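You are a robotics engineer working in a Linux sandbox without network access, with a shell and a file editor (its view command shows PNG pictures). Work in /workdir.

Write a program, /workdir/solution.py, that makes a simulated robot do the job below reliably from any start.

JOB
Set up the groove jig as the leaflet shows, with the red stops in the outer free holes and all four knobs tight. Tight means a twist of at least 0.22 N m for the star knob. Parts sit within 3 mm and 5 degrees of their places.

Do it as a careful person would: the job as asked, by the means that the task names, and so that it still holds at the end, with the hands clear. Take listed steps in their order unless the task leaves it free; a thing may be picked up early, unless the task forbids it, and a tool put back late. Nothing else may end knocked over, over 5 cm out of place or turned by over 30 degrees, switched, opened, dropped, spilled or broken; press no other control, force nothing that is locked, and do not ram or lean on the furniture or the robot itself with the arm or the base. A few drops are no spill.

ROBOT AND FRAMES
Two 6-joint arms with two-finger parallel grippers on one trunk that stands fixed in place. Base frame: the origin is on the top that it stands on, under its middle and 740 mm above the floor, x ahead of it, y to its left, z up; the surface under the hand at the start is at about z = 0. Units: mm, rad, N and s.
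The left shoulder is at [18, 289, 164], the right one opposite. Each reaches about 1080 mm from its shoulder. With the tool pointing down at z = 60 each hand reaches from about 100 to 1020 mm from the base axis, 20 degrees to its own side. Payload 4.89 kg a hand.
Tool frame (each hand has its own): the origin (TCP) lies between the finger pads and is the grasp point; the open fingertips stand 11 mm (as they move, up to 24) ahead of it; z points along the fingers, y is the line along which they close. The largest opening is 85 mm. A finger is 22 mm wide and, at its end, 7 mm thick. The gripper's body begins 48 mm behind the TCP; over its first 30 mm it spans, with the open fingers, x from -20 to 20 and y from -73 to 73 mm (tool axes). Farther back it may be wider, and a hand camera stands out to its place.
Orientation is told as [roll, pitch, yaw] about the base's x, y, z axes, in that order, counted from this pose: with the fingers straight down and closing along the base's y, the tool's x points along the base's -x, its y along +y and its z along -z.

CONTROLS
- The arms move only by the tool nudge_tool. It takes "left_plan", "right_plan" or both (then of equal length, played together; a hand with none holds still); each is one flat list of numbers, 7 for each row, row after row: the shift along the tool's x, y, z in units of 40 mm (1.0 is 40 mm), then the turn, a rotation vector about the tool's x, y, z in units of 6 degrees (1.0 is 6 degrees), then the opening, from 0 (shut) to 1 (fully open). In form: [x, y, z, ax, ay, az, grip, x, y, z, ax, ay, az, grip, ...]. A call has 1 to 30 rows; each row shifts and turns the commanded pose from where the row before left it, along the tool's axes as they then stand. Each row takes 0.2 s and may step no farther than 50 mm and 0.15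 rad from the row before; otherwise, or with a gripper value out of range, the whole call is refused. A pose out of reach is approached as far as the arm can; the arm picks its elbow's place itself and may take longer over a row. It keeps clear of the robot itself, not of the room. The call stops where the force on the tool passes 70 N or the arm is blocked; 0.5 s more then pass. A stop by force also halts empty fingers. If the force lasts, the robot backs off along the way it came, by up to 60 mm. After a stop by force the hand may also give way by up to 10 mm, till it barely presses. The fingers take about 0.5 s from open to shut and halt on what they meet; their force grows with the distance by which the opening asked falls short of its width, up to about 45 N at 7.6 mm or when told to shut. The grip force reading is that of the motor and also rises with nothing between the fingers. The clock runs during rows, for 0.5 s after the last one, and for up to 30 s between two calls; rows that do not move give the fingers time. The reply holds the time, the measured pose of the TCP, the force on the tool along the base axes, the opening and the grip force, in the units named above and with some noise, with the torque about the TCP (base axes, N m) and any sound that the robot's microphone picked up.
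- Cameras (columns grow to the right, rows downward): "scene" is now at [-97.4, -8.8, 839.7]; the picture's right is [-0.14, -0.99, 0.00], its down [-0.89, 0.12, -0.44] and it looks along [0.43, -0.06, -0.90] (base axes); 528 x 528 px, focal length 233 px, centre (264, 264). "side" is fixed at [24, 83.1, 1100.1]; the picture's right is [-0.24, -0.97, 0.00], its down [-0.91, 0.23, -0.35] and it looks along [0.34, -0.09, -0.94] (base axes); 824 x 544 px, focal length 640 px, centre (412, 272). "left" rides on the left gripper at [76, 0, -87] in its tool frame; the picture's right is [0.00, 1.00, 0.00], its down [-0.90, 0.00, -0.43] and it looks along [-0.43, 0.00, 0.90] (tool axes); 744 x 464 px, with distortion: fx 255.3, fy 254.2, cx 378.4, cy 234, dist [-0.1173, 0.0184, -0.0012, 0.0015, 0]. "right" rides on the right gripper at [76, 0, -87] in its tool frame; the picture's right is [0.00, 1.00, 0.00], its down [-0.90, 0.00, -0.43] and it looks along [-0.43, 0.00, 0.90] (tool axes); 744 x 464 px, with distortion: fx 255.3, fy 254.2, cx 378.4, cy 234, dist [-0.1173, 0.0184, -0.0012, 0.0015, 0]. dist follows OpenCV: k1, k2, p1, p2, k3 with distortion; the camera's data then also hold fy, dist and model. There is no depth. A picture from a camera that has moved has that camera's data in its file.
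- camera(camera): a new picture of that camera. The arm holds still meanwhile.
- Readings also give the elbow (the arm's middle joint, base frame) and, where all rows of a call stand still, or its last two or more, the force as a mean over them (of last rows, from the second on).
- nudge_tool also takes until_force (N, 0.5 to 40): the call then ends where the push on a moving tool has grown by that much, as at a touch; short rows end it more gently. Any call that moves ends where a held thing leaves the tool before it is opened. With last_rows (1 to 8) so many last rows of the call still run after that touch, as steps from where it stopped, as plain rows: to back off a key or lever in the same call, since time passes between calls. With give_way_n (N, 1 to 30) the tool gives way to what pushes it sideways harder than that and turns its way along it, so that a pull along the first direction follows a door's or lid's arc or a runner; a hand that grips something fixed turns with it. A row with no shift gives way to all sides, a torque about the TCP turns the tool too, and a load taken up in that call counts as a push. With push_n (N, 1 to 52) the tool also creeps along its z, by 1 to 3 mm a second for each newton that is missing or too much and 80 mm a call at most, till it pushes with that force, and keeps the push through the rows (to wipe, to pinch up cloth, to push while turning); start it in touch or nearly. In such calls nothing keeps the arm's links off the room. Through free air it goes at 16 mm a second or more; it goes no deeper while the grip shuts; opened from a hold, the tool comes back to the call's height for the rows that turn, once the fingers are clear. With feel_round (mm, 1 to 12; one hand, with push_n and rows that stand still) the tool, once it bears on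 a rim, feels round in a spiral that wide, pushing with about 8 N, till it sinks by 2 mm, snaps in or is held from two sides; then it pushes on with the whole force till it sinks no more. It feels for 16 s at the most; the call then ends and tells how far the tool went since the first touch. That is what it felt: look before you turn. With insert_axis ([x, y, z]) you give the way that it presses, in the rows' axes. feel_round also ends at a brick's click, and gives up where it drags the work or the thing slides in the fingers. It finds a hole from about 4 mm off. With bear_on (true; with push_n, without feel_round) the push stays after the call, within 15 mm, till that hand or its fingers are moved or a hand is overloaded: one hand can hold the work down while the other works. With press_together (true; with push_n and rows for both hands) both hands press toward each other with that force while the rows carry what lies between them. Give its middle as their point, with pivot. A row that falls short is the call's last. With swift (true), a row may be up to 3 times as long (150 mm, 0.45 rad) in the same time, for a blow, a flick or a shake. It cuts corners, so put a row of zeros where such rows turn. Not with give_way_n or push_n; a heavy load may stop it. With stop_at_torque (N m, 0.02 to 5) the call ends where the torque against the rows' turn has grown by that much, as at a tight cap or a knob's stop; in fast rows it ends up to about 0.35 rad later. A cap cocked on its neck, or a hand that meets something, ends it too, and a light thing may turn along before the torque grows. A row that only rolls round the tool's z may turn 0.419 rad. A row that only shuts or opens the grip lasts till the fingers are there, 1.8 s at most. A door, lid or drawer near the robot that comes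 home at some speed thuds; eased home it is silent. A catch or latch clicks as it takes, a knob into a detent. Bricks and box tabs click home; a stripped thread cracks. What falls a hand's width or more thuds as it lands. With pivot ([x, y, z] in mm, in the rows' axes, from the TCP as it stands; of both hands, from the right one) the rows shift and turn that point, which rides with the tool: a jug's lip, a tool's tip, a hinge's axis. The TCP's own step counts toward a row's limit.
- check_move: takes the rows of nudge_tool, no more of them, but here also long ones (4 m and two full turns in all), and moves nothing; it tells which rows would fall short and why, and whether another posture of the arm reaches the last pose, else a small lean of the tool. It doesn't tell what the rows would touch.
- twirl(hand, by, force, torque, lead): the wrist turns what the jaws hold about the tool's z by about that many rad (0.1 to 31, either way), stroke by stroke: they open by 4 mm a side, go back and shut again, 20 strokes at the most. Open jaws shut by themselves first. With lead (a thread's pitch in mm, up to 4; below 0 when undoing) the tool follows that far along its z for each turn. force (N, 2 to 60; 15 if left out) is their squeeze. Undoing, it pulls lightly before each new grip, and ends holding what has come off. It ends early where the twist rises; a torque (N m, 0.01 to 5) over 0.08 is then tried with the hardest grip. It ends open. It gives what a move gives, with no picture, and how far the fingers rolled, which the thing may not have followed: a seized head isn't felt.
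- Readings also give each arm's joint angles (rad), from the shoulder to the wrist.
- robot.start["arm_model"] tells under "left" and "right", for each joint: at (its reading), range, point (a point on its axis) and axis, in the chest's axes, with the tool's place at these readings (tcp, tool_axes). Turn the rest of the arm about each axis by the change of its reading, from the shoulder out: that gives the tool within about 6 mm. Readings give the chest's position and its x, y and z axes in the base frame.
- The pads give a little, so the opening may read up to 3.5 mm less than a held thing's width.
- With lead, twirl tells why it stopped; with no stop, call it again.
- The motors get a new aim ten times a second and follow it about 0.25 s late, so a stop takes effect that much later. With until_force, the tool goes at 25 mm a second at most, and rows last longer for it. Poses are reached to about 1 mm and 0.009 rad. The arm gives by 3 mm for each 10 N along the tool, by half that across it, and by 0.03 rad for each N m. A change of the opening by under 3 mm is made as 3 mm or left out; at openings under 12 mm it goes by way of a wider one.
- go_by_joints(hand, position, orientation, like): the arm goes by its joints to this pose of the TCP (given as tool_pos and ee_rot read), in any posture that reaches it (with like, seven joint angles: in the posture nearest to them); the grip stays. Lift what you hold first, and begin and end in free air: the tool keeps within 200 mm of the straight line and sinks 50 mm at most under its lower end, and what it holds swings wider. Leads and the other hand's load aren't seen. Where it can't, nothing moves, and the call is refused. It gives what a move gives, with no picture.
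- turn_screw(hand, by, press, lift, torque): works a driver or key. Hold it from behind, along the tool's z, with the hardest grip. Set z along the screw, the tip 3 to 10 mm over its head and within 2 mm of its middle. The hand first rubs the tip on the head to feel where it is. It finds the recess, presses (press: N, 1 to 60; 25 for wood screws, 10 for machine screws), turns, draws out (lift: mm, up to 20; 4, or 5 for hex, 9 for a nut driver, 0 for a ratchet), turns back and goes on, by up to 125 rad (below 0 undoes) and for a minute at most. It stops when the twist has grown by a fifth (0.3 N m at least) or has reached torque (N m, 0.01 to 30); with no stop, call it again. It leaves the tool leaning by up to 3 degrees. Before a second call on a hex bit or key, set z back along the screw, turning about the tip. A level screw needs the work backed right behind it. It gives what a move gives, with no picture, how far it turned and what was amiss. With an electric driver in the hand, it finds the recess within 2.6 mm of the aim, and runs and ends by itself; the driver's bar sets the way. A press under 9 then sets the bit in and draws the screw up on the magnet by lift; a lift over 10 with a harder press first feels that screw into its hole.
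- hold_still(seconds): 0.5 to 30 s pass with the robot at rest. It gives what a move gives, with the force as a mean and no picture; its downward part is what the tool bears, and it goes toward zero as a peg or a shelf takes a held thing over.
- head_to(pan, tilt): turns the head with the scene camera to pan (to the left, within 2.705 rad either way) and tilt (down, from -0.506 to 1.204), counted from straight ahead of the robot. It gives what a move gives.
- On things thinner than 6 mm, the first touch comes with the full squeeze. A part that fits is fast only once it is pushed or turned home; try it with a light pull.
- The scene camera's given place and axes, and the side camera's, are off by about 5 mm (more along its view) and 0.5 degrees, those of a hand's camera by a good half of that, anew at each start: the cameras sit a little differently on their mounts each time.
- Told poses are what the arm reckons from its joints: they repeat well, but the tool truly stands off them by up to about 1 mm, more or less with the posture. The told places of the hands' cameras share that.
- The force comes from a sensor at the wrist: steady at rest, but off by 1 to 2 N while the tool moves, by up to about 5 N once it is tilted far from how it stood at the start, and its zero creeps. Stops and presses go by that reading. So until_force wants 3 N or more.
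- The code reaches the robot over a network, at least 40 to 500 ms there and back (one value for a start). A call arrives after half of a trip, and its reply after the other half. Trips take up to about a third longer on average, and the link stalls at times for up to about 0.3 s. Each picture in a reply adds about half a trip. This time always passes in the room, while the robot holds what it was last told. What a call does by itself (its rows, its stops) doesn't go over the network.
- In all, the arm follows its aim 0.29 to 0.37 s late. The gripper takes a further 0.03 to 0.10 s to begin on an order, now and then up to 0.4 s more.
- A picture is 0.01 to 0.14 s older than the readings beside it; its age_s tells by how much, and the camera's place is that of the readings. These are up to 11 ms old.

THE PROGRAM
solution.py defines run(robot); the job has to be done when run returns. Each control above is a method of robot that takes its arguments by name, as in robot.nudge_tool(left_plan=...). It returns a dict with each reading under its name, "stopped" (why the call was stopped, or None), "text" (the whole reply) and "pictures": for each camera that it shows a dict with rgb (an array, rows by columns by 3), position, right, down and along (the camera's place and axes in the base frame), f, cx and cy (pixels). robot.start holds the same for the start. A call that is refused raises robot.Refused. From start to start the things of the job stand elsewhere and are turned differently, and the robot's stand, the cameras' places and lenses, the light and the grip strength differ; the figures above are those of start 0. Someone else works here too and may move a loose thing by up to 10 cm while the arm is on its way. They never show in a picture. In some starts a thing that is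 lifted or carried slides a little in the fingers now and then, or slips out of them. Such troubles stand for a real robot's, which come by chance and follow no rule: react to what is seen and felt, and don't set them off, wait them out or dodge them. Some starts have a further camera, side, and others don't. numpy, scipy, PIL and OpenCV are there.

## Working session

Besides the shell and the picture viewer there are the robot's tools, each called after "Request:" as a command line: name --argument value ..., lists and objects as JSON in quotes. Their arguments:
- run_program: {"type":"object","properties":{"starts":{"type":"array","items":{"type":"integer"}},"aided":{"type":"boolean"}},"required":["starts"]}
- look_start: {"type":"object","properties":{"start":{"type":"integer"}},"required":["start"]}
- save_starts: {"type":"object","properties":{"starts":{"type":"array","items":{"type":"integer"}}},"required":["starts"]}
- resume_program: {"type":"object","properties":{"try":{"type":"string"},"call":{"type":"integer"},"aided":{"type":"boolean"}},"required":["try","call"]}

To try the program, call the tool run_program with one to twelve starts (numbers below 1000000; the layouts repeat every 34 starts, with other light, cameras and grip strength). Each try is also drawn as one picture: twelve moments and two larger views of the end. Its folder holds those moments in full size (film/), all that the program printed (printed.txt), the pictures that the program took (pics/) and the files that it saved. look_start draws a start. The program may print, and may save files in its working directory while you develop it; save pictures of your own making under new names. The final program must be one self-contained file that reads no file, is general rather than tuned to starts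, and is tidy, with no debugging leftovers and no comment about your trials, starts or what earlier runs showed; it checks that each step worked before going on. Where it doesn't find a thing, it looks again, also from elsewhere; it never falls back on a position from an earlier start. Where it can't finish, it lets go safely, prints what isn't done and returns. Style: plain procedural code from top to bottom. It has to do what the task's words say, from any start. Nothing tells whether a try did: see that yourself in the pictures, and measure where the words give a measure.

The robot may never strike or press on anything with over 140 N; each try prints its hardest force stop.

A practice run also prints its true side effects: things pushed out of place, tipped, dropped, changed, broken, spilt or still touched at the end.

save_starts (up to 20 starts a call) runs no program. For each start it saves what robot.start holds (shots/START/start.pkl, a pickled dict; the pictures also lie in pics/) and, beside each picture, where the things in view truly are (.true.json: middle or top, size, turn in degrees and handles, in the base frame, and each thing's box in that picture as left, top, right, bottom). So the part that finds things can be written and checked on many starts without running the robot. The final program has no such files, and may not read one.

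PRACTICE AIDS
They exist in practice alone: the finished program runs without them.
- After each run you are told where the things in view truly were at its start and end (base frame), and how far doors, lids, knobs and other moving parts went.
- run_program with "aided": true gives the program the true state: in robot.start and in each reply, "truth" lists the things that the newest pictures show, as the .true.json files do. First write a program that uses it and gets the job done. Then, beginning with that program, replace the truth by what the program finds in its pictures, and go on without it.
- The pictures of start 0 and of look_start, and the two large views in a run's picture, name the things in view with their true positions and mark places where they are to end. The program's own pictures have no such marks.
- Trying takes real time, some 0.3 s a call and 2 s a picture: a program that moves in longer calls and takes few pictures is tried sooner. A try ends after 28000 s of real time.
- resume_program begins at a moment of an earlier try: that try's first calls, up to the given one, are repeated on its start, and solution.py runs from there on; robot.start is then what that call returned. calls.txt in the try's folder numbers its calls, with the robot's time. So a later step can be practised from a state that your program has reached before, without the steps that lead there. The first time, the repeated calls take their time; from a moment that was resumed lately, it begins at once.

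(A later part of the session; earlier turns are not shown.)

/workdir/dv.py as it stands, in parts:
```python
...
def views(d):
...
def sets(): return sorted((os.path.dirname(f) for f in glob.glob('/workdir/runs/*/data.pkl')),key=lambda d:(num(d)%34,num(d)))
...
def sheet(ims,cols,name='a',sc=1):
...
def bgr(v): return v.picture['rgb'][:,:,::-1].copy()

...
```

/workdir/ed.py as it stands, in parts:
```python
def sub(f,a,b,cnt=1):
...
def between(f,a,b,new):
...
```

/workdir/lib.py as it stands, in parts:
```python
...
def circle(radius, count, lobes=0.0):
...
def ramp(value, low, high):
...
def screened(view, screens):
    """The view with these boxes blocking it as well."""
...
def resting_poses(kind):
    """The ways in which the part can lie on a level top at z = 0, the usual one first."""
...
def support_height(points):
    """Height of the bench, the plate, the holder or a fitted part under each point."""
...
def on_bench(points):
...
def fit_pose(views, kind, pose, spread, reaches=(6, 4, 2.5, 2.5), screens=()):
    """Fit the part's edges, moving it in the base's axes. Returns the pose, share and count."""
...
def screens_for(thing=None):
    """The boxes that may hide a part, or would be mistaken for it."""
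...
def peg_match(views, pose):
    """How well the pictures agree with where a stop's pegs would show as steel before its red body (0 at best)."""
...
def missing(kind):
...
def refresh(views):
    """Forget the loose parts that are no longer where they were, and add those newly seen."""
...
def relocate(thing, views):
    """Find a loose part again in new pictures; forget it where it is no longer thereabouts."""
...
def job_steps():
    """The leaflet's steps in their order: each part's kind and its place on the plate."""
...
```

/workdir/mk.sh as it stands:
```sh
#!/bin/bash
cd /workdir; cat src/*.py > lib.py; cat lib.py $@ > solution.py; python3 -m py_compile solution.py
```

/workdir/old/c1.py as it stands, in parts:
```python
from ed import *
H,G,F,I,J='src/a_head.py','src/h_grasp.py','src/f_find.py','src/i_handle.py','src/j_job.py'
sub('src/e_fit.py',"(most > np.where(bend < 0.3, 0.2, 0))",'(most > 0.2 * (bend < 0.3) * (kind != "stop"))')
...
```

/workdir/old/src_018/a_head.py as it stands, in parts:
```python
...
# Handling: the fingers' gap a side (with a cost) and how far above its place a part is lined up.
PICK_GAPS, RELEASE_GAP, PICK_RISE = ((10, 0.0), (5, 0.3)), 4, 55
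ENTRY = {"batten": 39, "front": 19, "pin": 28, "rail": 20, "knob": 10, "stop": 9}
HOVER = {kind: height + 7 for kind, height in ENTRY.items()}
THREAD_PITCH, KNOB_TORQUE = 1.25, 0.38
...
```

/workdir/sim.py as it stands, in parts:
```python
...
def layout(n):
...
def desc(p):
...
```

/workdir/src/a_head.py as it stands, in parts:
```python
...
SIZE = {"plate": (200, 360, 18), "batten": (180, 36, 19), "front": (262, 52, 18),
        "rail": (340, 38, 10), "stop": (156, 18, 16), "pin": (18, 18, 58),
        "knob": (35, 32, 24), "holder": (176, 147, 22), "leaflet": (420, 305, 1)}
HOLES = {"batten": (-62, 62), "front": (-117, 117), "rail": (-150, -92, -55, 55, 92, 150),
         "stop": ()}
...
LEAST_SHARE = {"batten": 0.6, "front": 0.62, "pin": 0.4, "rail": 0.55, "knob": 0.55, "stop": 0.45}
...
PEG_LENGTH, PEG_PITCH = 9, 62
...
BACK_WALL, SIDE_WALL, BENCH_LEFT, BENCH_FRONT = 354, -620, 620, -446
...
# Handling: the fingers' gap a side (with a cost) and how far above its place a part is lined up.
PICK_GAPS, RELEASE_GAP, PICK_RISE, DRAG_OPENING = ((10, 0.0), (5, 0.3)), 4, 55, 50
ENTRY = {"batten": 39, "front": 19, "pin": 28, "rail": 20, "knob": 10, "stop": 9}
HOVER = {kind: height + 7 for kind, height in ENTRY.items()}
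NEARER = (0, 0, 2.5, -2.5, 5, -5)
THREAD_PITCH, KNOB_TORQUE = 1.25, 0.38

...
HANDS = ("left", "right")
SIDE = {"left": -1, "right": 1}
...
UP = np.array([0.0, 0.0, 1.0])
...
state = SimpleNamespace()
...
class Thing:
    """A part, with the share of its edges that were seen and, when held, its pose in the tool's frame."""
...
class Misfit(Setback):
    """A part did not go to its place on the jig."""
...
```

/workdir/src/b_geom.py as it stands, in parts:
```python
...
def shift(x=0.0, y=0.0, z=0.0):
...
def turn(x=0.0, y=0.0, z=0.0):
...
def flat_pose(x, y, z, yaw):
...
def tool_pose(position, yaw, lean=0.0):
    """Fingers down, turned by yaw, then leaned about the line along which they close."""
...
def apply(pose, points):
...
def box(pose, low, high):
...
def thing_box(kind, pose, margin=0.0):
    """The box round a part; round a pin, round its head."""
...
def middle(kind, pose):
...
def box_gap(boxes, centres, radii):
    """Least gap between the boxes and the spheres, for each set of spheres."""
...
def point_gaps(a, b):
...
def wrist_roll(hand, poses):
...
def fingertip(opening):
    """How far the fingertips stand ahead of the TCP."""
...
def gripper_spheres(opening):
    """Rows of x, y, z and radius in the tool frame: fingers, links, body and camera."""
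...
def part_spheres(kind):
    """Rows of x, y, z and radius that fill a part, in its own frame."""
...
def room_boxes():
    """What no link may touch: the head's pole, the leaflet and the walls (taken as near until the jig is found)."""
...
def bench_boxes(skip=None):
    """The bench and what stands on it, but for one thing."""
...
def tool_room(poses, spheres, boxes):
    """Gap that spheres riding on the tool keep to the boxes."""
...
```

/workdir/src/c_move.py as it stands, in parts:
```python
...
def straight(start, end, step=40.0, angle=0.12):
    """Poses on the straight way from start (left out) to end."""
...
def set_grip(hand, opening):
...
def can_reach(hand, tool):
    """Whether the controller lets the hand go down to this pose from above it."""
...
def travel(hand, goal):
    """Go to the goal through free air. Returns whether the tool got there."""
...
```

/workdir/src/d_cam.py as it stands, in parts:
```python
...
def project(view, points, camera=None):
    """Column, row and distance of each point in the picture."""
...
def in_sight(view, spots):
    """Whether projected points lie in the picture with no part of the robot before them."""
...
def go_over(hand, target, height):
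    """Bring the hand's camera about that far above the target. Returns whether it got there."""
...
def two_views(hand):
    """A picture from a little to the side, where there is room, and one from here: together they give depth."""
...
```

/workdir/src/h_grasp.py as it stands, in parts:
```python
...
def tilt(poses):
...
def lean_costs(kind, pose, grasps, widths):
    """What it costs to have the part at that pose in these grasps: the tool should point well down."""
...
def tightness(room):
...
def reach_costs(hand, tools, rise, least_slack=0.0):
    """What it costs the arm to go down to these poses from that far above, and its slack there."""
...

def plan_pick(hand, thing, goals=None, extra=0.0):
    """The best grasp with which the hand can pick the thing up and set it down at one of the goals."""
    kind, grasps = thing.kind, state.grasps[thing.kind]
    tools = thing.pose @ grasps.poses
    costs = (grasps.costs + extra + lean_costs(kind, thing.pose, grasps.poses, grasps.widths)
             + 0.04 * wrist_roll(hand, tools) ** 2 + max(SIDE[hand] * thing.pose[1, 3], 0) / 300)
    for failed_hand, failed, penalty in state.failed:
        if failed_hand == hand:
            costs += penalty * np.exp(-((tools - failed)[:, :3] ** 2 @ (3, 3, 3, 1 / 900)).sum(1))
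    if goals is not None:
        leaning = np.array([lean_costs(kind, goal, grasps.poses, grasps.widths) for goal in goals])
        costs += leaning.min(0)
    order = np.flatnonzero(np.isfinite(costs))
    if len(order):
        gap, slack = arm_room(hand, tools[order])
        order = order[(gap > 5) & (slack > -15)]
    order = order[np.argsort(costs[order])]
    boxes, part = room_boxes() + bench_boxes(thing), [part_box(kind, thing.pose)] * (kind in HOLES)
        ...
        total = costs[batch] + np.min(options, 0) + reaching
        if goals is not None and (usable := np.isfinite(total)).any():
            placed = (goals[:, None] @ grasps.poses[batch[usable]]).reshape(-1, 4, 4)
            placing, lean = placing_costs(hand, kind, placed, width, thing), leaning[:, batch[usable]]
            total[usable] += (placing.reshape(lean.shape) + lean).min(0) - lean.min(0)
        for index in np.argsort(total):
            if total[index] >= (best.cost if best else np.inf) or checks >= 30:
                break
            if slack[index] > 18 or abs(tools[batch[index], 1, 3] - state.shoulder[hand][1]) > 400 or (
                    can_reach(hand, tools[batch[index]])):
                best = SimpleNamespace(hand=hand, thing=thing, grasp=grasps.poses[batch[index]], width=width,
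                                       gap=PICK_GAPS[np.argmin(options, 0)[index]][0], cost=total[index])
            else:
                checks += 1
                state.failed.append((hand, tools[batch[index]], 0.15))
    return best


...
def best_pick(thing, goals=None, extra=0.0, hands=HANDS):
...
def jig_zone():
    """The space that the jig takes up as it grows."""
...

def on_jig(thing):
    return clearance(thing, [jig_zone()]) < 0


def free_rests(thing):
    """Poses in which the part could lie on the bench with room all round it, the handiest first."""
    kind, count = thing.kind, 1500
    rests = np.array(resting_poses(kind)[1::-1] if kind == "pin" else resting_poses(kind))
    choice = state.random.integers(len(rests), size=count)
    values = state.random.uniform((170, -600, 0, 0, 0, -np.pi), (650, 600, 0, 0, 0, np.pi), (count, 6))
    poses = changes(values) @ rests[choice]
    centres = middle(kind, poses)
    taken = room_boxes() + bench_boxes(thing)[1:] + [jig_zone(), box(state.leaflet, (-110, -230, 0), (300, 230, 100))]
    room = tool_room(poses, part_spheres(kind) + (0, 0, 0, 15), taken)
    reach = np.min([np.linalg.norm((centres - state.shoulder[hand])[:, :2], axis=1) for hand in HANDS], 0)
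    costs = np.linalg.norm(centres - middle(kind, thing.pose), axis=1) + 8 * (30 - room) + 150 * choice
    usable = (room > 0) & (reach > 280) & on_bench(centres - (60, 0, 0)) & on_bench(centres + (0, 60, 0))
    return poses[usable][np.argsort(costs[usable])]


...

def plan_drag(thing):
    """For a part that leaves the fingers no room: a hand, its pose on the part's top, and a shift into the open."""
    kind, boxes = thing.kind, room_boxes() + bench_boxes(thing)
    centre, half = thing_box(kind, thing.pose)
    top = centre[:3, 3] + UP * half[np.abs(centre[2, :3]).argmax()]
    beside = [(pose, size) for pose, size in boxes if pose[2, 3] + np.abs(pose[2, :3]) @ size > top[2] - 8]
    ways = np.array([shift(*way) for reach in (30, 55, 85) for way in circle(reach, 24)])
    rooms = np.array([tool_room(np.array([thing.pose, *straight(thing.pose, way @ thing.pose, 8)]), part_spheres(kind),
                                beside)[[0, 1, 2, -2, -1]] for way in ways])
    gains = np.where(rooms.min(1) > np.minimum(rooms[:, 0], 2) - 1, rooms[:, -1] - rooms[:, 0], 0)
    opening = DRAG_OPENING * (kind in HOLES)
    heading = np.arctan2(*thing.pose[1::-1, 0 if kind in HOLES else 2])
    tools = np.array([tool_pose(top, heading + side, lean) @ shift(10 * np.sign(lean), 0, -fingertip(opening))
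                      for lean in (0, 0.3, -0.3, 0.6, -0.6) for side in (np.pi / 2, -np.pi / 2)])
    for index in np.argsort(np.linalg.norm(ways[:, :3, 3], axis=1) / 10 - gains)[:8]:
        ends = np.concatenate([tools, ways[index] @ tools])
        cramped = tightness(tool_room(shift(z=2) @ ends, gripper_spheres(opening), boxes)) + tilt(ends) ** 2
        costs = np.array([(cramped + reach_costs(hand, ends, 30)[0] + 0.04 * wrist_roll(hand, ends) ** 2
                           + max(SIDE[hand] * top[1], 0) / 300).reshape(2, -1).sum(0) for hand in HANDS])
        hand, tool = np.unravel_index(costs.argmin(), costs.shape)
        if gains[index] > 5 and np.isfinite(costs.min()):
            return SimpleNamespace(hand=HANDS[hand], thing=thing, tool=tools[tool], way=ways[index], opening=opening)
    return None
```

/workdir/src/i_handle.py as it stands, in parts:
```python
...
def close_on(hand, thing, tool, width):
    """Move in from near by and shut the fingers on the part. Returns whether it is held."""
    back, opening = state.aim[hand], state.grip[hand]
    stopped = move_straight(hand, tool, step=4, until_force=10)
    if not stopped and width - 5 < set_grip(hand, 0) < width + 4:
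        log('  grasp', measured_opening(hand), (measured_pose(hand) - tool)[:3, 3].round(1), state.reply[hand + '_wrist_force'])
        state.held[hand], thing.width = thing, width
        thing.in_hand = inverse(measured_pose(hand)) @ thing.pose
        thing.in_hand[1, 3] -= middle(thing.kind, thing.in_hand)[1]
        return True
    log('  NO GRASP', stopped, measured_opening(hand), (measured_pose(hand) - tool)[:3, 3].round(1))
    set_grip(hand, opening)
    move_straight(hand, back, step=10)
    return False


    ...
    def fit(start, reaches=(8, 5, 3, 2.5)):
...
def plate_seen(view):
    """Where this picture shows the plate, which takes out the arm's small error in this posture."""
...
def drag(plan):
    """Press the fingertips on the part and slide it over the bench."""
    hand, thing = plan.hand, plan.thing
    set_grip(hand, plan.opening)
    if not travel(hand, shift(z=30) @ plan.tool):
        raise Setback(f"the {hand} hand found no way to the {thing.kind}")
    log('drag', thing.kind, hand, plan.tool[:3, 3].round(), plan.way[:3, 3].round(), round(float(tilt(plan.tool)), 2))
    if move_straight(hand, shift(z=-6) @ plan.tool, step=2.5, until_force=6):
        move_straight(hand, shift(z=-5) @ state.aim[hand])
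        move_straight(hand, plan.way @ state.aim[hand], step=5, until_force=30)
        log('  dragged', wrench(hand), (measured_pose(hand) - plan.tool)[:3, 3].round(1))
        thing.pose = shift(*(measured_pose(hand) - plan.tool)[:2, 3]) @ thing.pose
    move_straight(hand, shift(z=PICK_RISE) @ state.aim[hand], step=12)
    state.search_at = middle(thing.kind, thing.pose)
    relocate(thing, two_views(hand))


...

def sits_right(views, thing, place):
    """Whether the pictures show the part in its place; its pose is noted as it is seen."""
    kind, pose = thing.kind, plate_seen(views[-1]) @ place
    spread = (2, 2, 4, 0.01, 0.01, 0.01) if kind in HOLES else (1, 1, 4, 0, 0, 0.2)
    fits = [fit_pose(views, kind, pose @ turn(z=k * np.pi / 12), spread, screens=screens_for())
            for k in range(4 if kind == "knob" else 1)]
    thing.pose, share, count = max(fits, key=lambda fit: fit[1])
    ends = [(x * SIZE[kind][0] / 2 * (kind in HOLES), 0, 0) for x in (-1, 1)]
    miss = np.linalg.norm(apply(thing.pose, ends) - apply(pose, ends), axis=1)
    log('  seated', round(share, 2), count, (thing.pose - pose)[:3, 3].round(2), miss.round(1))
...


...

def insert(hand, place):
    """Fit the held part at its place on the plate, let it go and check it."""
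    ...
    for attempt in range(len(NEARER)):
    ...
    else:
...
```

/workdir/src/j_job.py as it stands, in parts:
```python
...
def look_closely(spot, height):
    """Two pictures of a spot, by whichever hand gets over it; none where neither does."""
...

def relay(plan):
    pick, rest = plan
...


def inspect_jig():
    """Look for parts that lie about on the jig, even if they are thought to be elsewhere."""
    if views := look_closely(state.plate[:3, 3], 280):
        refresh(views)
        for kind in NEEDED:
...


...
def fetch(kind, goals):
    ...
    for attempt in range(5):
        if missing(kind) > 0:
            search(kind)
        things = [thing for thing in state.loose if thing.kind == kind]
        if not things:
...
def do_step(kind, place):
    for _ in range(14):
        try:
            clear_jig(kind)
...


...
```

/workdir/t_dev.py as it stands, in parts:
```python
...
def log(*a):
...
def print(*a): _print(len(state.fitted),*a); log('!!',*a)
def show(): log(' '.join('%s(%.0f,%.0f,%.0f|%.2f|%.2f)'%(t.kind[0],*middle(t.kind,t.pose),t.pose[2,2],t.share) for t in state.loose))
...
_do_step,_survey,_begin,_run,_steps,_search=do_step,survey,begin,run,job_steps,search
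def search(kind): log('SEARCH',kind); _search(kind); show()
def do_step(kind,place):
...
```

```bash
cd /workdir && python3 - <<'E'
from ed import *
# penalties shared by picks and drags
sub('src/h_grasp.py','''def plan_pick(hand, thing, goals=None, extra=0.0):''','''def hand_costs(hand, tools):
    """What speaks against these poses for this hand: its wrist's roll, the other hand's side, and failures there."""
    costs = 0.04 * wrist_roll(hand, tools) ** 2 + np.maximum(SIDE[hand] * tools[:, 1, 3], 0) / 300
    for failed_hand, failed, penalty in state.failed:
        if failed_hand == hand:
            costs += penalty * np.exp(-((tools - failed)[:, :3] ** 2 @ (3, 3, 3, 1 / 900)).sum(1))
    return costs


def allowed(hand, tool, slack):
    """Whether the arm gets to the pose; near its own base the controller is asked."""
    if slack > 18 or abs(tool[1, 3] - state.shoulder[hand][1]) > 400 or can_reach(hand, tool):
        return True
    state.failed.append((hand, tool, 0.15))
    return False


def plan_pick(hand, thing, goals=None, extra=0.0):''')
sub('src/h_grasp.py','''    costs = (grasps.costs + extra + lean_costs(kind, thing.pose, grasps.poses, grasps.widths)
             + 0.04 * wrist_roll(hand, tools) ** 2 + max(SIDE[hand] * thing.pose[1, 3], 0) / 300)
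    for failed_hand, failed, penalty in state.failed:
        if failed_hand == hand:
            costs += penalty * np.exp(-((tools - failed)[:, :3] ** 2 @ (3, 3, 3, 1 / 900)).sum(1))
''','''    costs = grasps.costs + extra + lean_costs(kind, thing.pose, grasps.poses, grasps.widths) + hand_costs(hand, tools)
''')
sub('src/h_grasp.py','''            if slack[index] > 18 or abs(tools[batch[index], 1, 3] - state.shoulder[hand][1]) > 400 or (
                    can_reach(hand, tools[batch[index]])):
''','''            if allowed(hand, tools[batch[index]], slack[index]):
''')
sub('src/h_grasp.py','''                checks += 1
                state.failed.append((hand, tools[batch[index]], 0.15))
''','''                checks += 1
''')
between('src/h_grasp.py','def plan_drag(thing):',None,'''def drag_ways(thing):
    """Shifts over the bench that nothing blocks and after which the part can be grasped, the shortest first."""
    pose, spheres = thing.pose, part_spheres(thing.kind)
    level = (apply(pose, spheres[:, :3])[:, 2] - spheres[:, 3]).min() + 7
    bases = [box(shift(*shoulder), (-60, -60, -200), (60, 60, 0)) for shoulder in state.shoulder.values()]
    beside = [(frame, half) for frame, half in room_boxes() + bench_boxes(thing) + bases
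              if frame[2, 3] + np.abs(frame[2, :3]) @ half > level]
    for length in DRAG_LENGTHS:
        ways = np.array([shift(*way) for way in circle(length, 48)])
        rooms = np.array([tool_room(np.array([pose, *straight(pose, way @ pose, 8)]), spheres, beside) for way in ways])
        ends = middle(thing.kind, ways @ pose)
        merit = rooms[:, -1] + np.minimum(box_gap(bases, ends[:, None], 0), 220) / 3
        usable = (rooms.min(1) > np.minimum(rooms[:, 0], 0) - 2) & on_bench(ends - (60, 0, 0))
        for way in ways[usable][np.argsort(-merit[usable])[:7:2]]:
            thing.pose = way @ pose
            pick = best_pick(thing)
            thing.pose = pose
            if pick and pick.cost < 2 + length / 50:
                yield way


def plan_drag(thing):
    """For a part that can't be grasped where it lies: a hand, its pose on the part's top, and a shift."""
    centre, half = thing_box(thing.kind, thing.pose)
    top = centre[:3, 3] + UP * half[np.abs(centre[2, :3]).argmax()]
    tools = np.array([tool_pose(top, k * np.pi / 6, lean) @ shift(10 * np.sign(lean), 0, -fingertip(0))
                      for lean in np.linspace(-1.2, 1.2, 13) for k in range(12)])
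    boxes = room_boxes() + bench_boxes(thing)
    for way in drag_ways(thing):
        poses = np.concatenate([tools, shift(*way[:3, 3] / 2) @ tools, way @ tools])
        cramped = tightness(tool_room(poses, gripper_spheres(0), boxes)) + tilt(poses) ** 2
        options = []
        for hand in HANDS:
            reaching, slack = reach_costs(hand, poses, PICK_RISE, -15)
            costs = (cramped + reaching).reshape(3, -1).mean(0) + hand_costs(hand, tools)
            options += [(cost, hand, tool, least) for cost, tool, least in zip(costs, tools, slack) if cost < np.inf]
        for _, hand, tool, slack in sorted(options, key=lambda option: option[0])[:10]:
            if allowed(hand, tool, slack):
                return SimpleNamespace(hand=hand, thing=thing, tool=tool, way=way)
    return None
''')
sub('src/a_head.py','''PICK_GAPS, RELEASE_GAP, PICK_RISE, DRAG_OPENING = ((10, 0.0), (5, 0.3)), 4, 55, 50
''','''PICK_GAPS, RELEASE_GAP, PICK_RISE = ((10, 0.0), (5, 0.3)), 4, 55
DRAG_LENGTHS = (30, 55, 85, 130, 190, 260)
''')
sub('src/i_handle.py','set_grip(hand, plan.opening)','set_grip(hand, 0)')
sub('src/i_handle.py','''    if not travel(hand, shift(z=30) @ plan.tool):
''','''    state.failed.append((hand, plan.tool, 0.3))
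    if not travel(hand, shift(z=PICK_RISE) @ plan.tool):
''')
between('src/i_handle.py','def sits_right(views','def insert(hand','''def seat_error(views, thing, place):
    """How far the pictures show the part's ends from their place; None where they don't show the part."""
    kind, pose = thing.kind, plate_seen(views[-1]) @ place
    if kind in HOLES:
        spread = (2, 2, 4, 0.02, 0.02, 0.01)
        guesses = [pose] + [pose @ shift(z=4.5) @ turn(y=end * 11 / SIZE[kind][0]) for end in (-1, 1)]
    else:
        spread = (1, 1, 4, 0, 0, 0.2)
        guesses = [pose @ turn(z=k * np.pi / 12) for k in range(4 if kind == "knob" else 1)]
    fits = [fit_pose(views, kind, guess, spread, screens=screens_for()) for guess in guesses]
    thing.pose, share, count = max(fits, key=lambda fit: fit[1] + 0.03 * (fit is fits[0]))
    ends = [(x * SIZE[kind][0] / 2 * (kind in HOLES), 0, 0) for x in (-1, 1)]
    miss = np.linalg.norm(apply(thing.pose, ends) - apply(pose, ends), axis=1)
    log('  seated', round(share, 2), count, (thing.pose - pose)[:3, 3].round(2), miss.round(1), kind == 'stop' and (peg_match(views, thing.pose), peg_match(views, thing.pose @ resting_poses(kind)[2])))
    if share < max(LEAST_SHARE[kind], 0.6) or count < 15:
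        return None
    if kind == "stop" and peg_match(views, thing.pose @ resting_poses(kind)[2]) > peg_match(views, thing.pose) + 0.1:
        return PEG_LENGTH
    return miss.max()


def confirm(hand, thing, place):
    """Check by sight that the part sits in its place, from farther off if need be."""
    state.search_at = (state.plate @ place)[:3, 3]
    error = seat_error(two_views(hand), thing, place)
    if error is None and go_over(hand, state.search_at, 200):
        error = seat_error(two_views(hand), thing, place)
    if error is None or error > 2.8:
        raise Misfit(f"the {thing.kind} does not sit in its place")
    state.fitted.append(thing)


''')
E
./mk.sh t_dev.py; cat > d1.py <<'E'
from sim import *
np.set_printoptions(suppress=True,linewidth=150)
def test(t):
    t0=time.time(); p=best_pick(t); print(t.kind,t.pose[:3,3].round(),'pick',p and desc(p),round(time.time()-t0,1)); t0=time.time()
    d=plan_drag(t); print('  drag',d and (d.hand,d.tool[:3,3].round(),np.degrees(tilt(d.tool)).round(),d.way[:2,3].round()),round(time.time()-t0,1),flush=True)
layout(19); t=[t for t in state.loose if t.kind=='batten' and t.pose[1,3]<0][0]; test(t)
layout(33); state.loose=[]; state.fitted=[Thing(k,state.plate@P) for k,P in job_steps()[:-2]]
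for k,P in (('stop',state.plate@flat_pose(113,-38,16,np.pi/2+.02)@turn(x=np.pi)),('knob',shift(50,-540)),('knob',state.plate@shift(118,0)),('knob',state.plate@shift(81,-218)),('rail',flat_pose(170,-420,0,1.5)),('front',flat_pose(180,420,0,1.5))):
    t=Thing(k,P); state.loose=[t]; test(t)
E
python3 d1.py
```

```text
batten [ 211. -378.    0.] pick bR4.8/60 0.1
  drag ('right', array([ 211., -378.,   45.]), np.float64(23.0), array([30.,  0.])) 0.8
stop [459. -14.  16.] pick None 2.3
  drag ('right', array([462., -10.,  42.]), np.float64(11.0), array([  0., 260.])) 22.4
knob [  50. -540.    0.] pick None 0.3
  drag None 14.4
knob [464.  24.   0.] pick kL0.3 0.5
  drag ('left', array([464.,  24.,  48.]), np.float64(0.0), array([-4., 30.])) 1.2
knob [ 427. -194.    0.] pick kR0.9 1.0
  drag ('right', array([ 427., -194.,   48.]), np.float64(0.0), array([-29.,   8.])) 1.2
rail [ 170. -420.    0.] pick None 0.0
  drag ('right', array([ 180., -420.,   34.]), np.float64(46.0), array([48., 27.])) 1.2
front [180. 420.   0.] pick fL4.1/50 0.1
  drag ('left', array([190., 420.,  42.]), np.float64(46.0), array([55.,  0.])) 1.6
```

```bash
cd /workdir && python3 - <<'E'
import cv2,numpy as np,pickle
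from dv import *
ims=[cv2.resize(cv2.imread('start0/pics/000_scene.png')[200:528],None,fx=1.4,fy=1.4)]
# hand views that see the trunk's foot
best=[]
for d in sets()[:6]:
    for v in views(d):
        s=project(v,np.array([[20.,0,20]]))
        if in_sight(v,s)[0] and 80<s[0,0]<660 and 60<s[0,1]<400: best.append((s[0,2],v))
best.sort(key=lambda b:b[0])
for _,v in best[:9:3]:
    im=bgr(v)
    for x in (-150,70):
        for y in (-55,55):
            for z in (0,110):
                u=project(v,np.array([x,y,z],float)); cv2.circle(im,(int(u[0]),int(u[1])),3,(0,255,0) if z else (0,0,255),-1)
    u=project(v,np.array([62,-161,0.])); cv2.circle(im,(int(u[0]),int(u[1])),4,(255,0,255),-1)
    ims.append(im)
sheet(ims,2); print('ok')
E
```

```text
ok
```

View /workdir/pics/a.png

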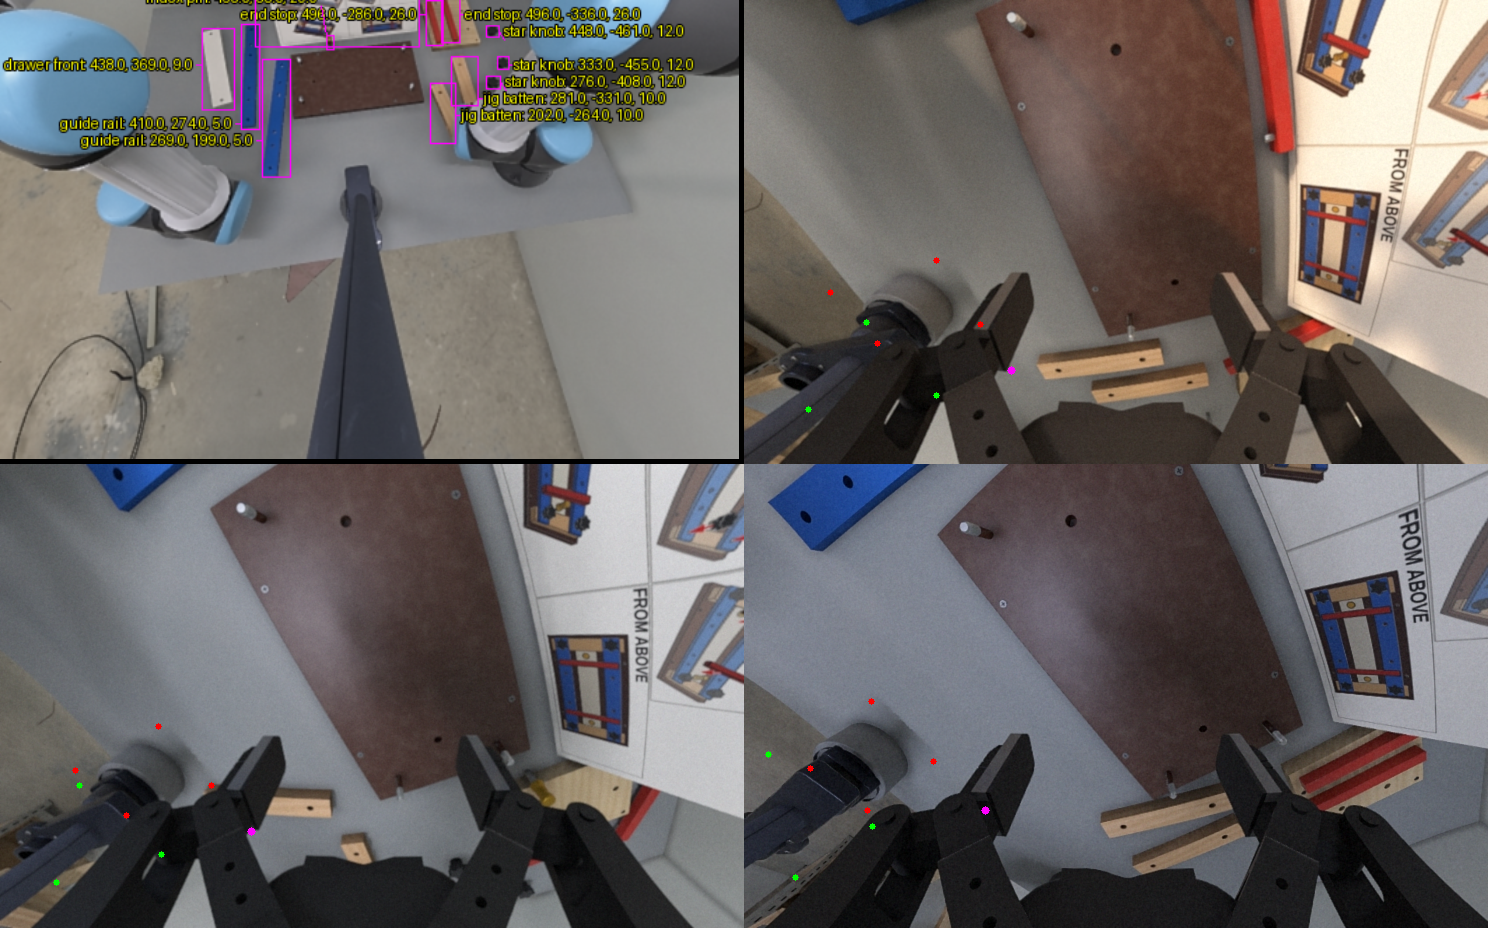

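```bash
cd /workdir && python3 - <<'E'
from ed import *
between('src/j_job.py','def search(kind):','def relay(plan)','''def bench_cells():
    """Points all over the bench at which a part could lie in the open."""
    cells = apply(state.plate, list(product(range(BENCH_FRONT + 20, BACK_WALL, 40),
                                            range(SIDE_WALL + 20, BENCH_LEFT, 40), [10])))
    cells[:, 2] += support_height(cells)
    return cells[box_gap(room_boxes() + base_boxes() + [leaflet_zone()], cells[:, None], 0) > -15]


def search(kind, looks):
    """Look where a part was lost, then wherever the bench has been seen least, until none of its kind is missing."""
    cells, spot = bench_cells(), state.search_at
    wanted = 1 / (1 + np.linalg.norm(cells - spot, axis=1) / 200) + (box_gap([jig_zone()], cells[:, None], 0) < 0)
    for look in range(looks):
        known = list(state.loose)
        if views := look_closely(spot, 200 if look % 3 == 2 else 280):
            refresh(views)
        for view in views:
            pixels = project(view, cells)
            wanted *= 1 - 0.7 * in_sight(screened(view, screens_for()), pixels) * ramp(pixels[:, 2], 480, 300)
        for thing in [thing for thing in state.loose if thing not in known and thing.kind == kind]:
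            if views := look_closely(middle(kind, thing.pose), 190):
                relocate(thing, views)
        if missing(kind) <= 0:
            return
        wanted[np.linalg.norm((cells - spot)[:, :2], axis=1) < 70] *= 0.4
        spot = cells[(np.exp(-(point_gaps(cells, cells) / 70) ** 2) @ wanted).argmax()]
        log('  next', spot.round(), wanted.sum().round(1))


''')
sub('src/j_job.py','''        if missing(kind) > 0:
            search(kind)
''','''        if missing(kind) > 0:
            search(kind, 4 if any(thing.kind == kind for thing in state.loose) else 36)
''')
sub('src/j_job.py','''    for _ in range(14):
        try:''','''    deadline = state.reply["time_s"] + STEP_PATIENCE
    for _ in range(14):
        try:''')
sub('src/j_job.py','''                inspect_jig()
    raise''','''                inspect_jig()
        if state.reply["time_s"] > deadline:
            break
    raise''')
sub('src/a_head.py','''THREAD_PITCH, KNOB''','''STEP_PATIENCE = 2000  # s
THREAD_PITCH, KNOB''')
sub('src/h_grasp.py','''def on_jig(thing):''','''def leaflet_zone():
    """The space under the leaflet and behind it."""
    return box(state.leaflet, (-110, -230, -50), (300, 230, 100))


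def base_boxes():
    return [box(shift(*shoulder), (-60, -60, -200), (60, 60, 0)) for shoulder in state.shoulder.values()]


def on_jig(thing):''')
sub('src/h_grasp.py','[jig_zone(), box(state.leaflet, (-110, -230, 0), (300, 230, 100))]','[jig_zone(), leaflet_zone()]')
sub('src/h_grasp.py','''    bases = [box(shift(*shoulder), (-60, -60, -200), (60, 60, 0)) for shoulder in state.shoulder.values()]
    beside = [(frame, half) for frame, half in room_boxes() + bench_boxes(thing) + bases
''','''    beside = [(frame, half) for frame, half in room_boxes() + bench_boxes(thing) + base_boxes()
''')
sub('src/h_grasp.py','box_gap(bases, ends','box_gap(base_boxes(), ends')
sub('t_dev.py',"def search(kind): log('SEARCH',kind); _search(kind); show()","def search(kind,n): log('SEARCH',kind,n); _search(kind,n); show()")
E
./mk.sh t_dev.py; cat > d1.py <<'E'
from sim import *
layout(33); c=bench_cells(); print(len(c))
G={(round((p[0]-state.plate[0,3]+426)/40),round((p[1]-state.plate[1,3]+600)/40)):p[2] for p in c}
for i in range(19,-1,-1): print(''.join(' ' if (i,j) not in G else '.' if G[i,j]<11 else '#' for j in range(30,-1,-1)))
E
python3 d1.py
```

```text
542
..........           ..........
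..........           ..........
..........           ..........
..........           ####......
..........           ####......
..........           ####......
...........#########.####......
...........#########...........
...........#########...........
...........#########...........
...........#########...........
...............................
...............................
...............................
...............................
....   ..................   ...
....   ..................   ...
...............................
...............................
...............................
```

```bash
cd /workdir && ./mk.sh t_dev.py
```

```text
(no output)
```

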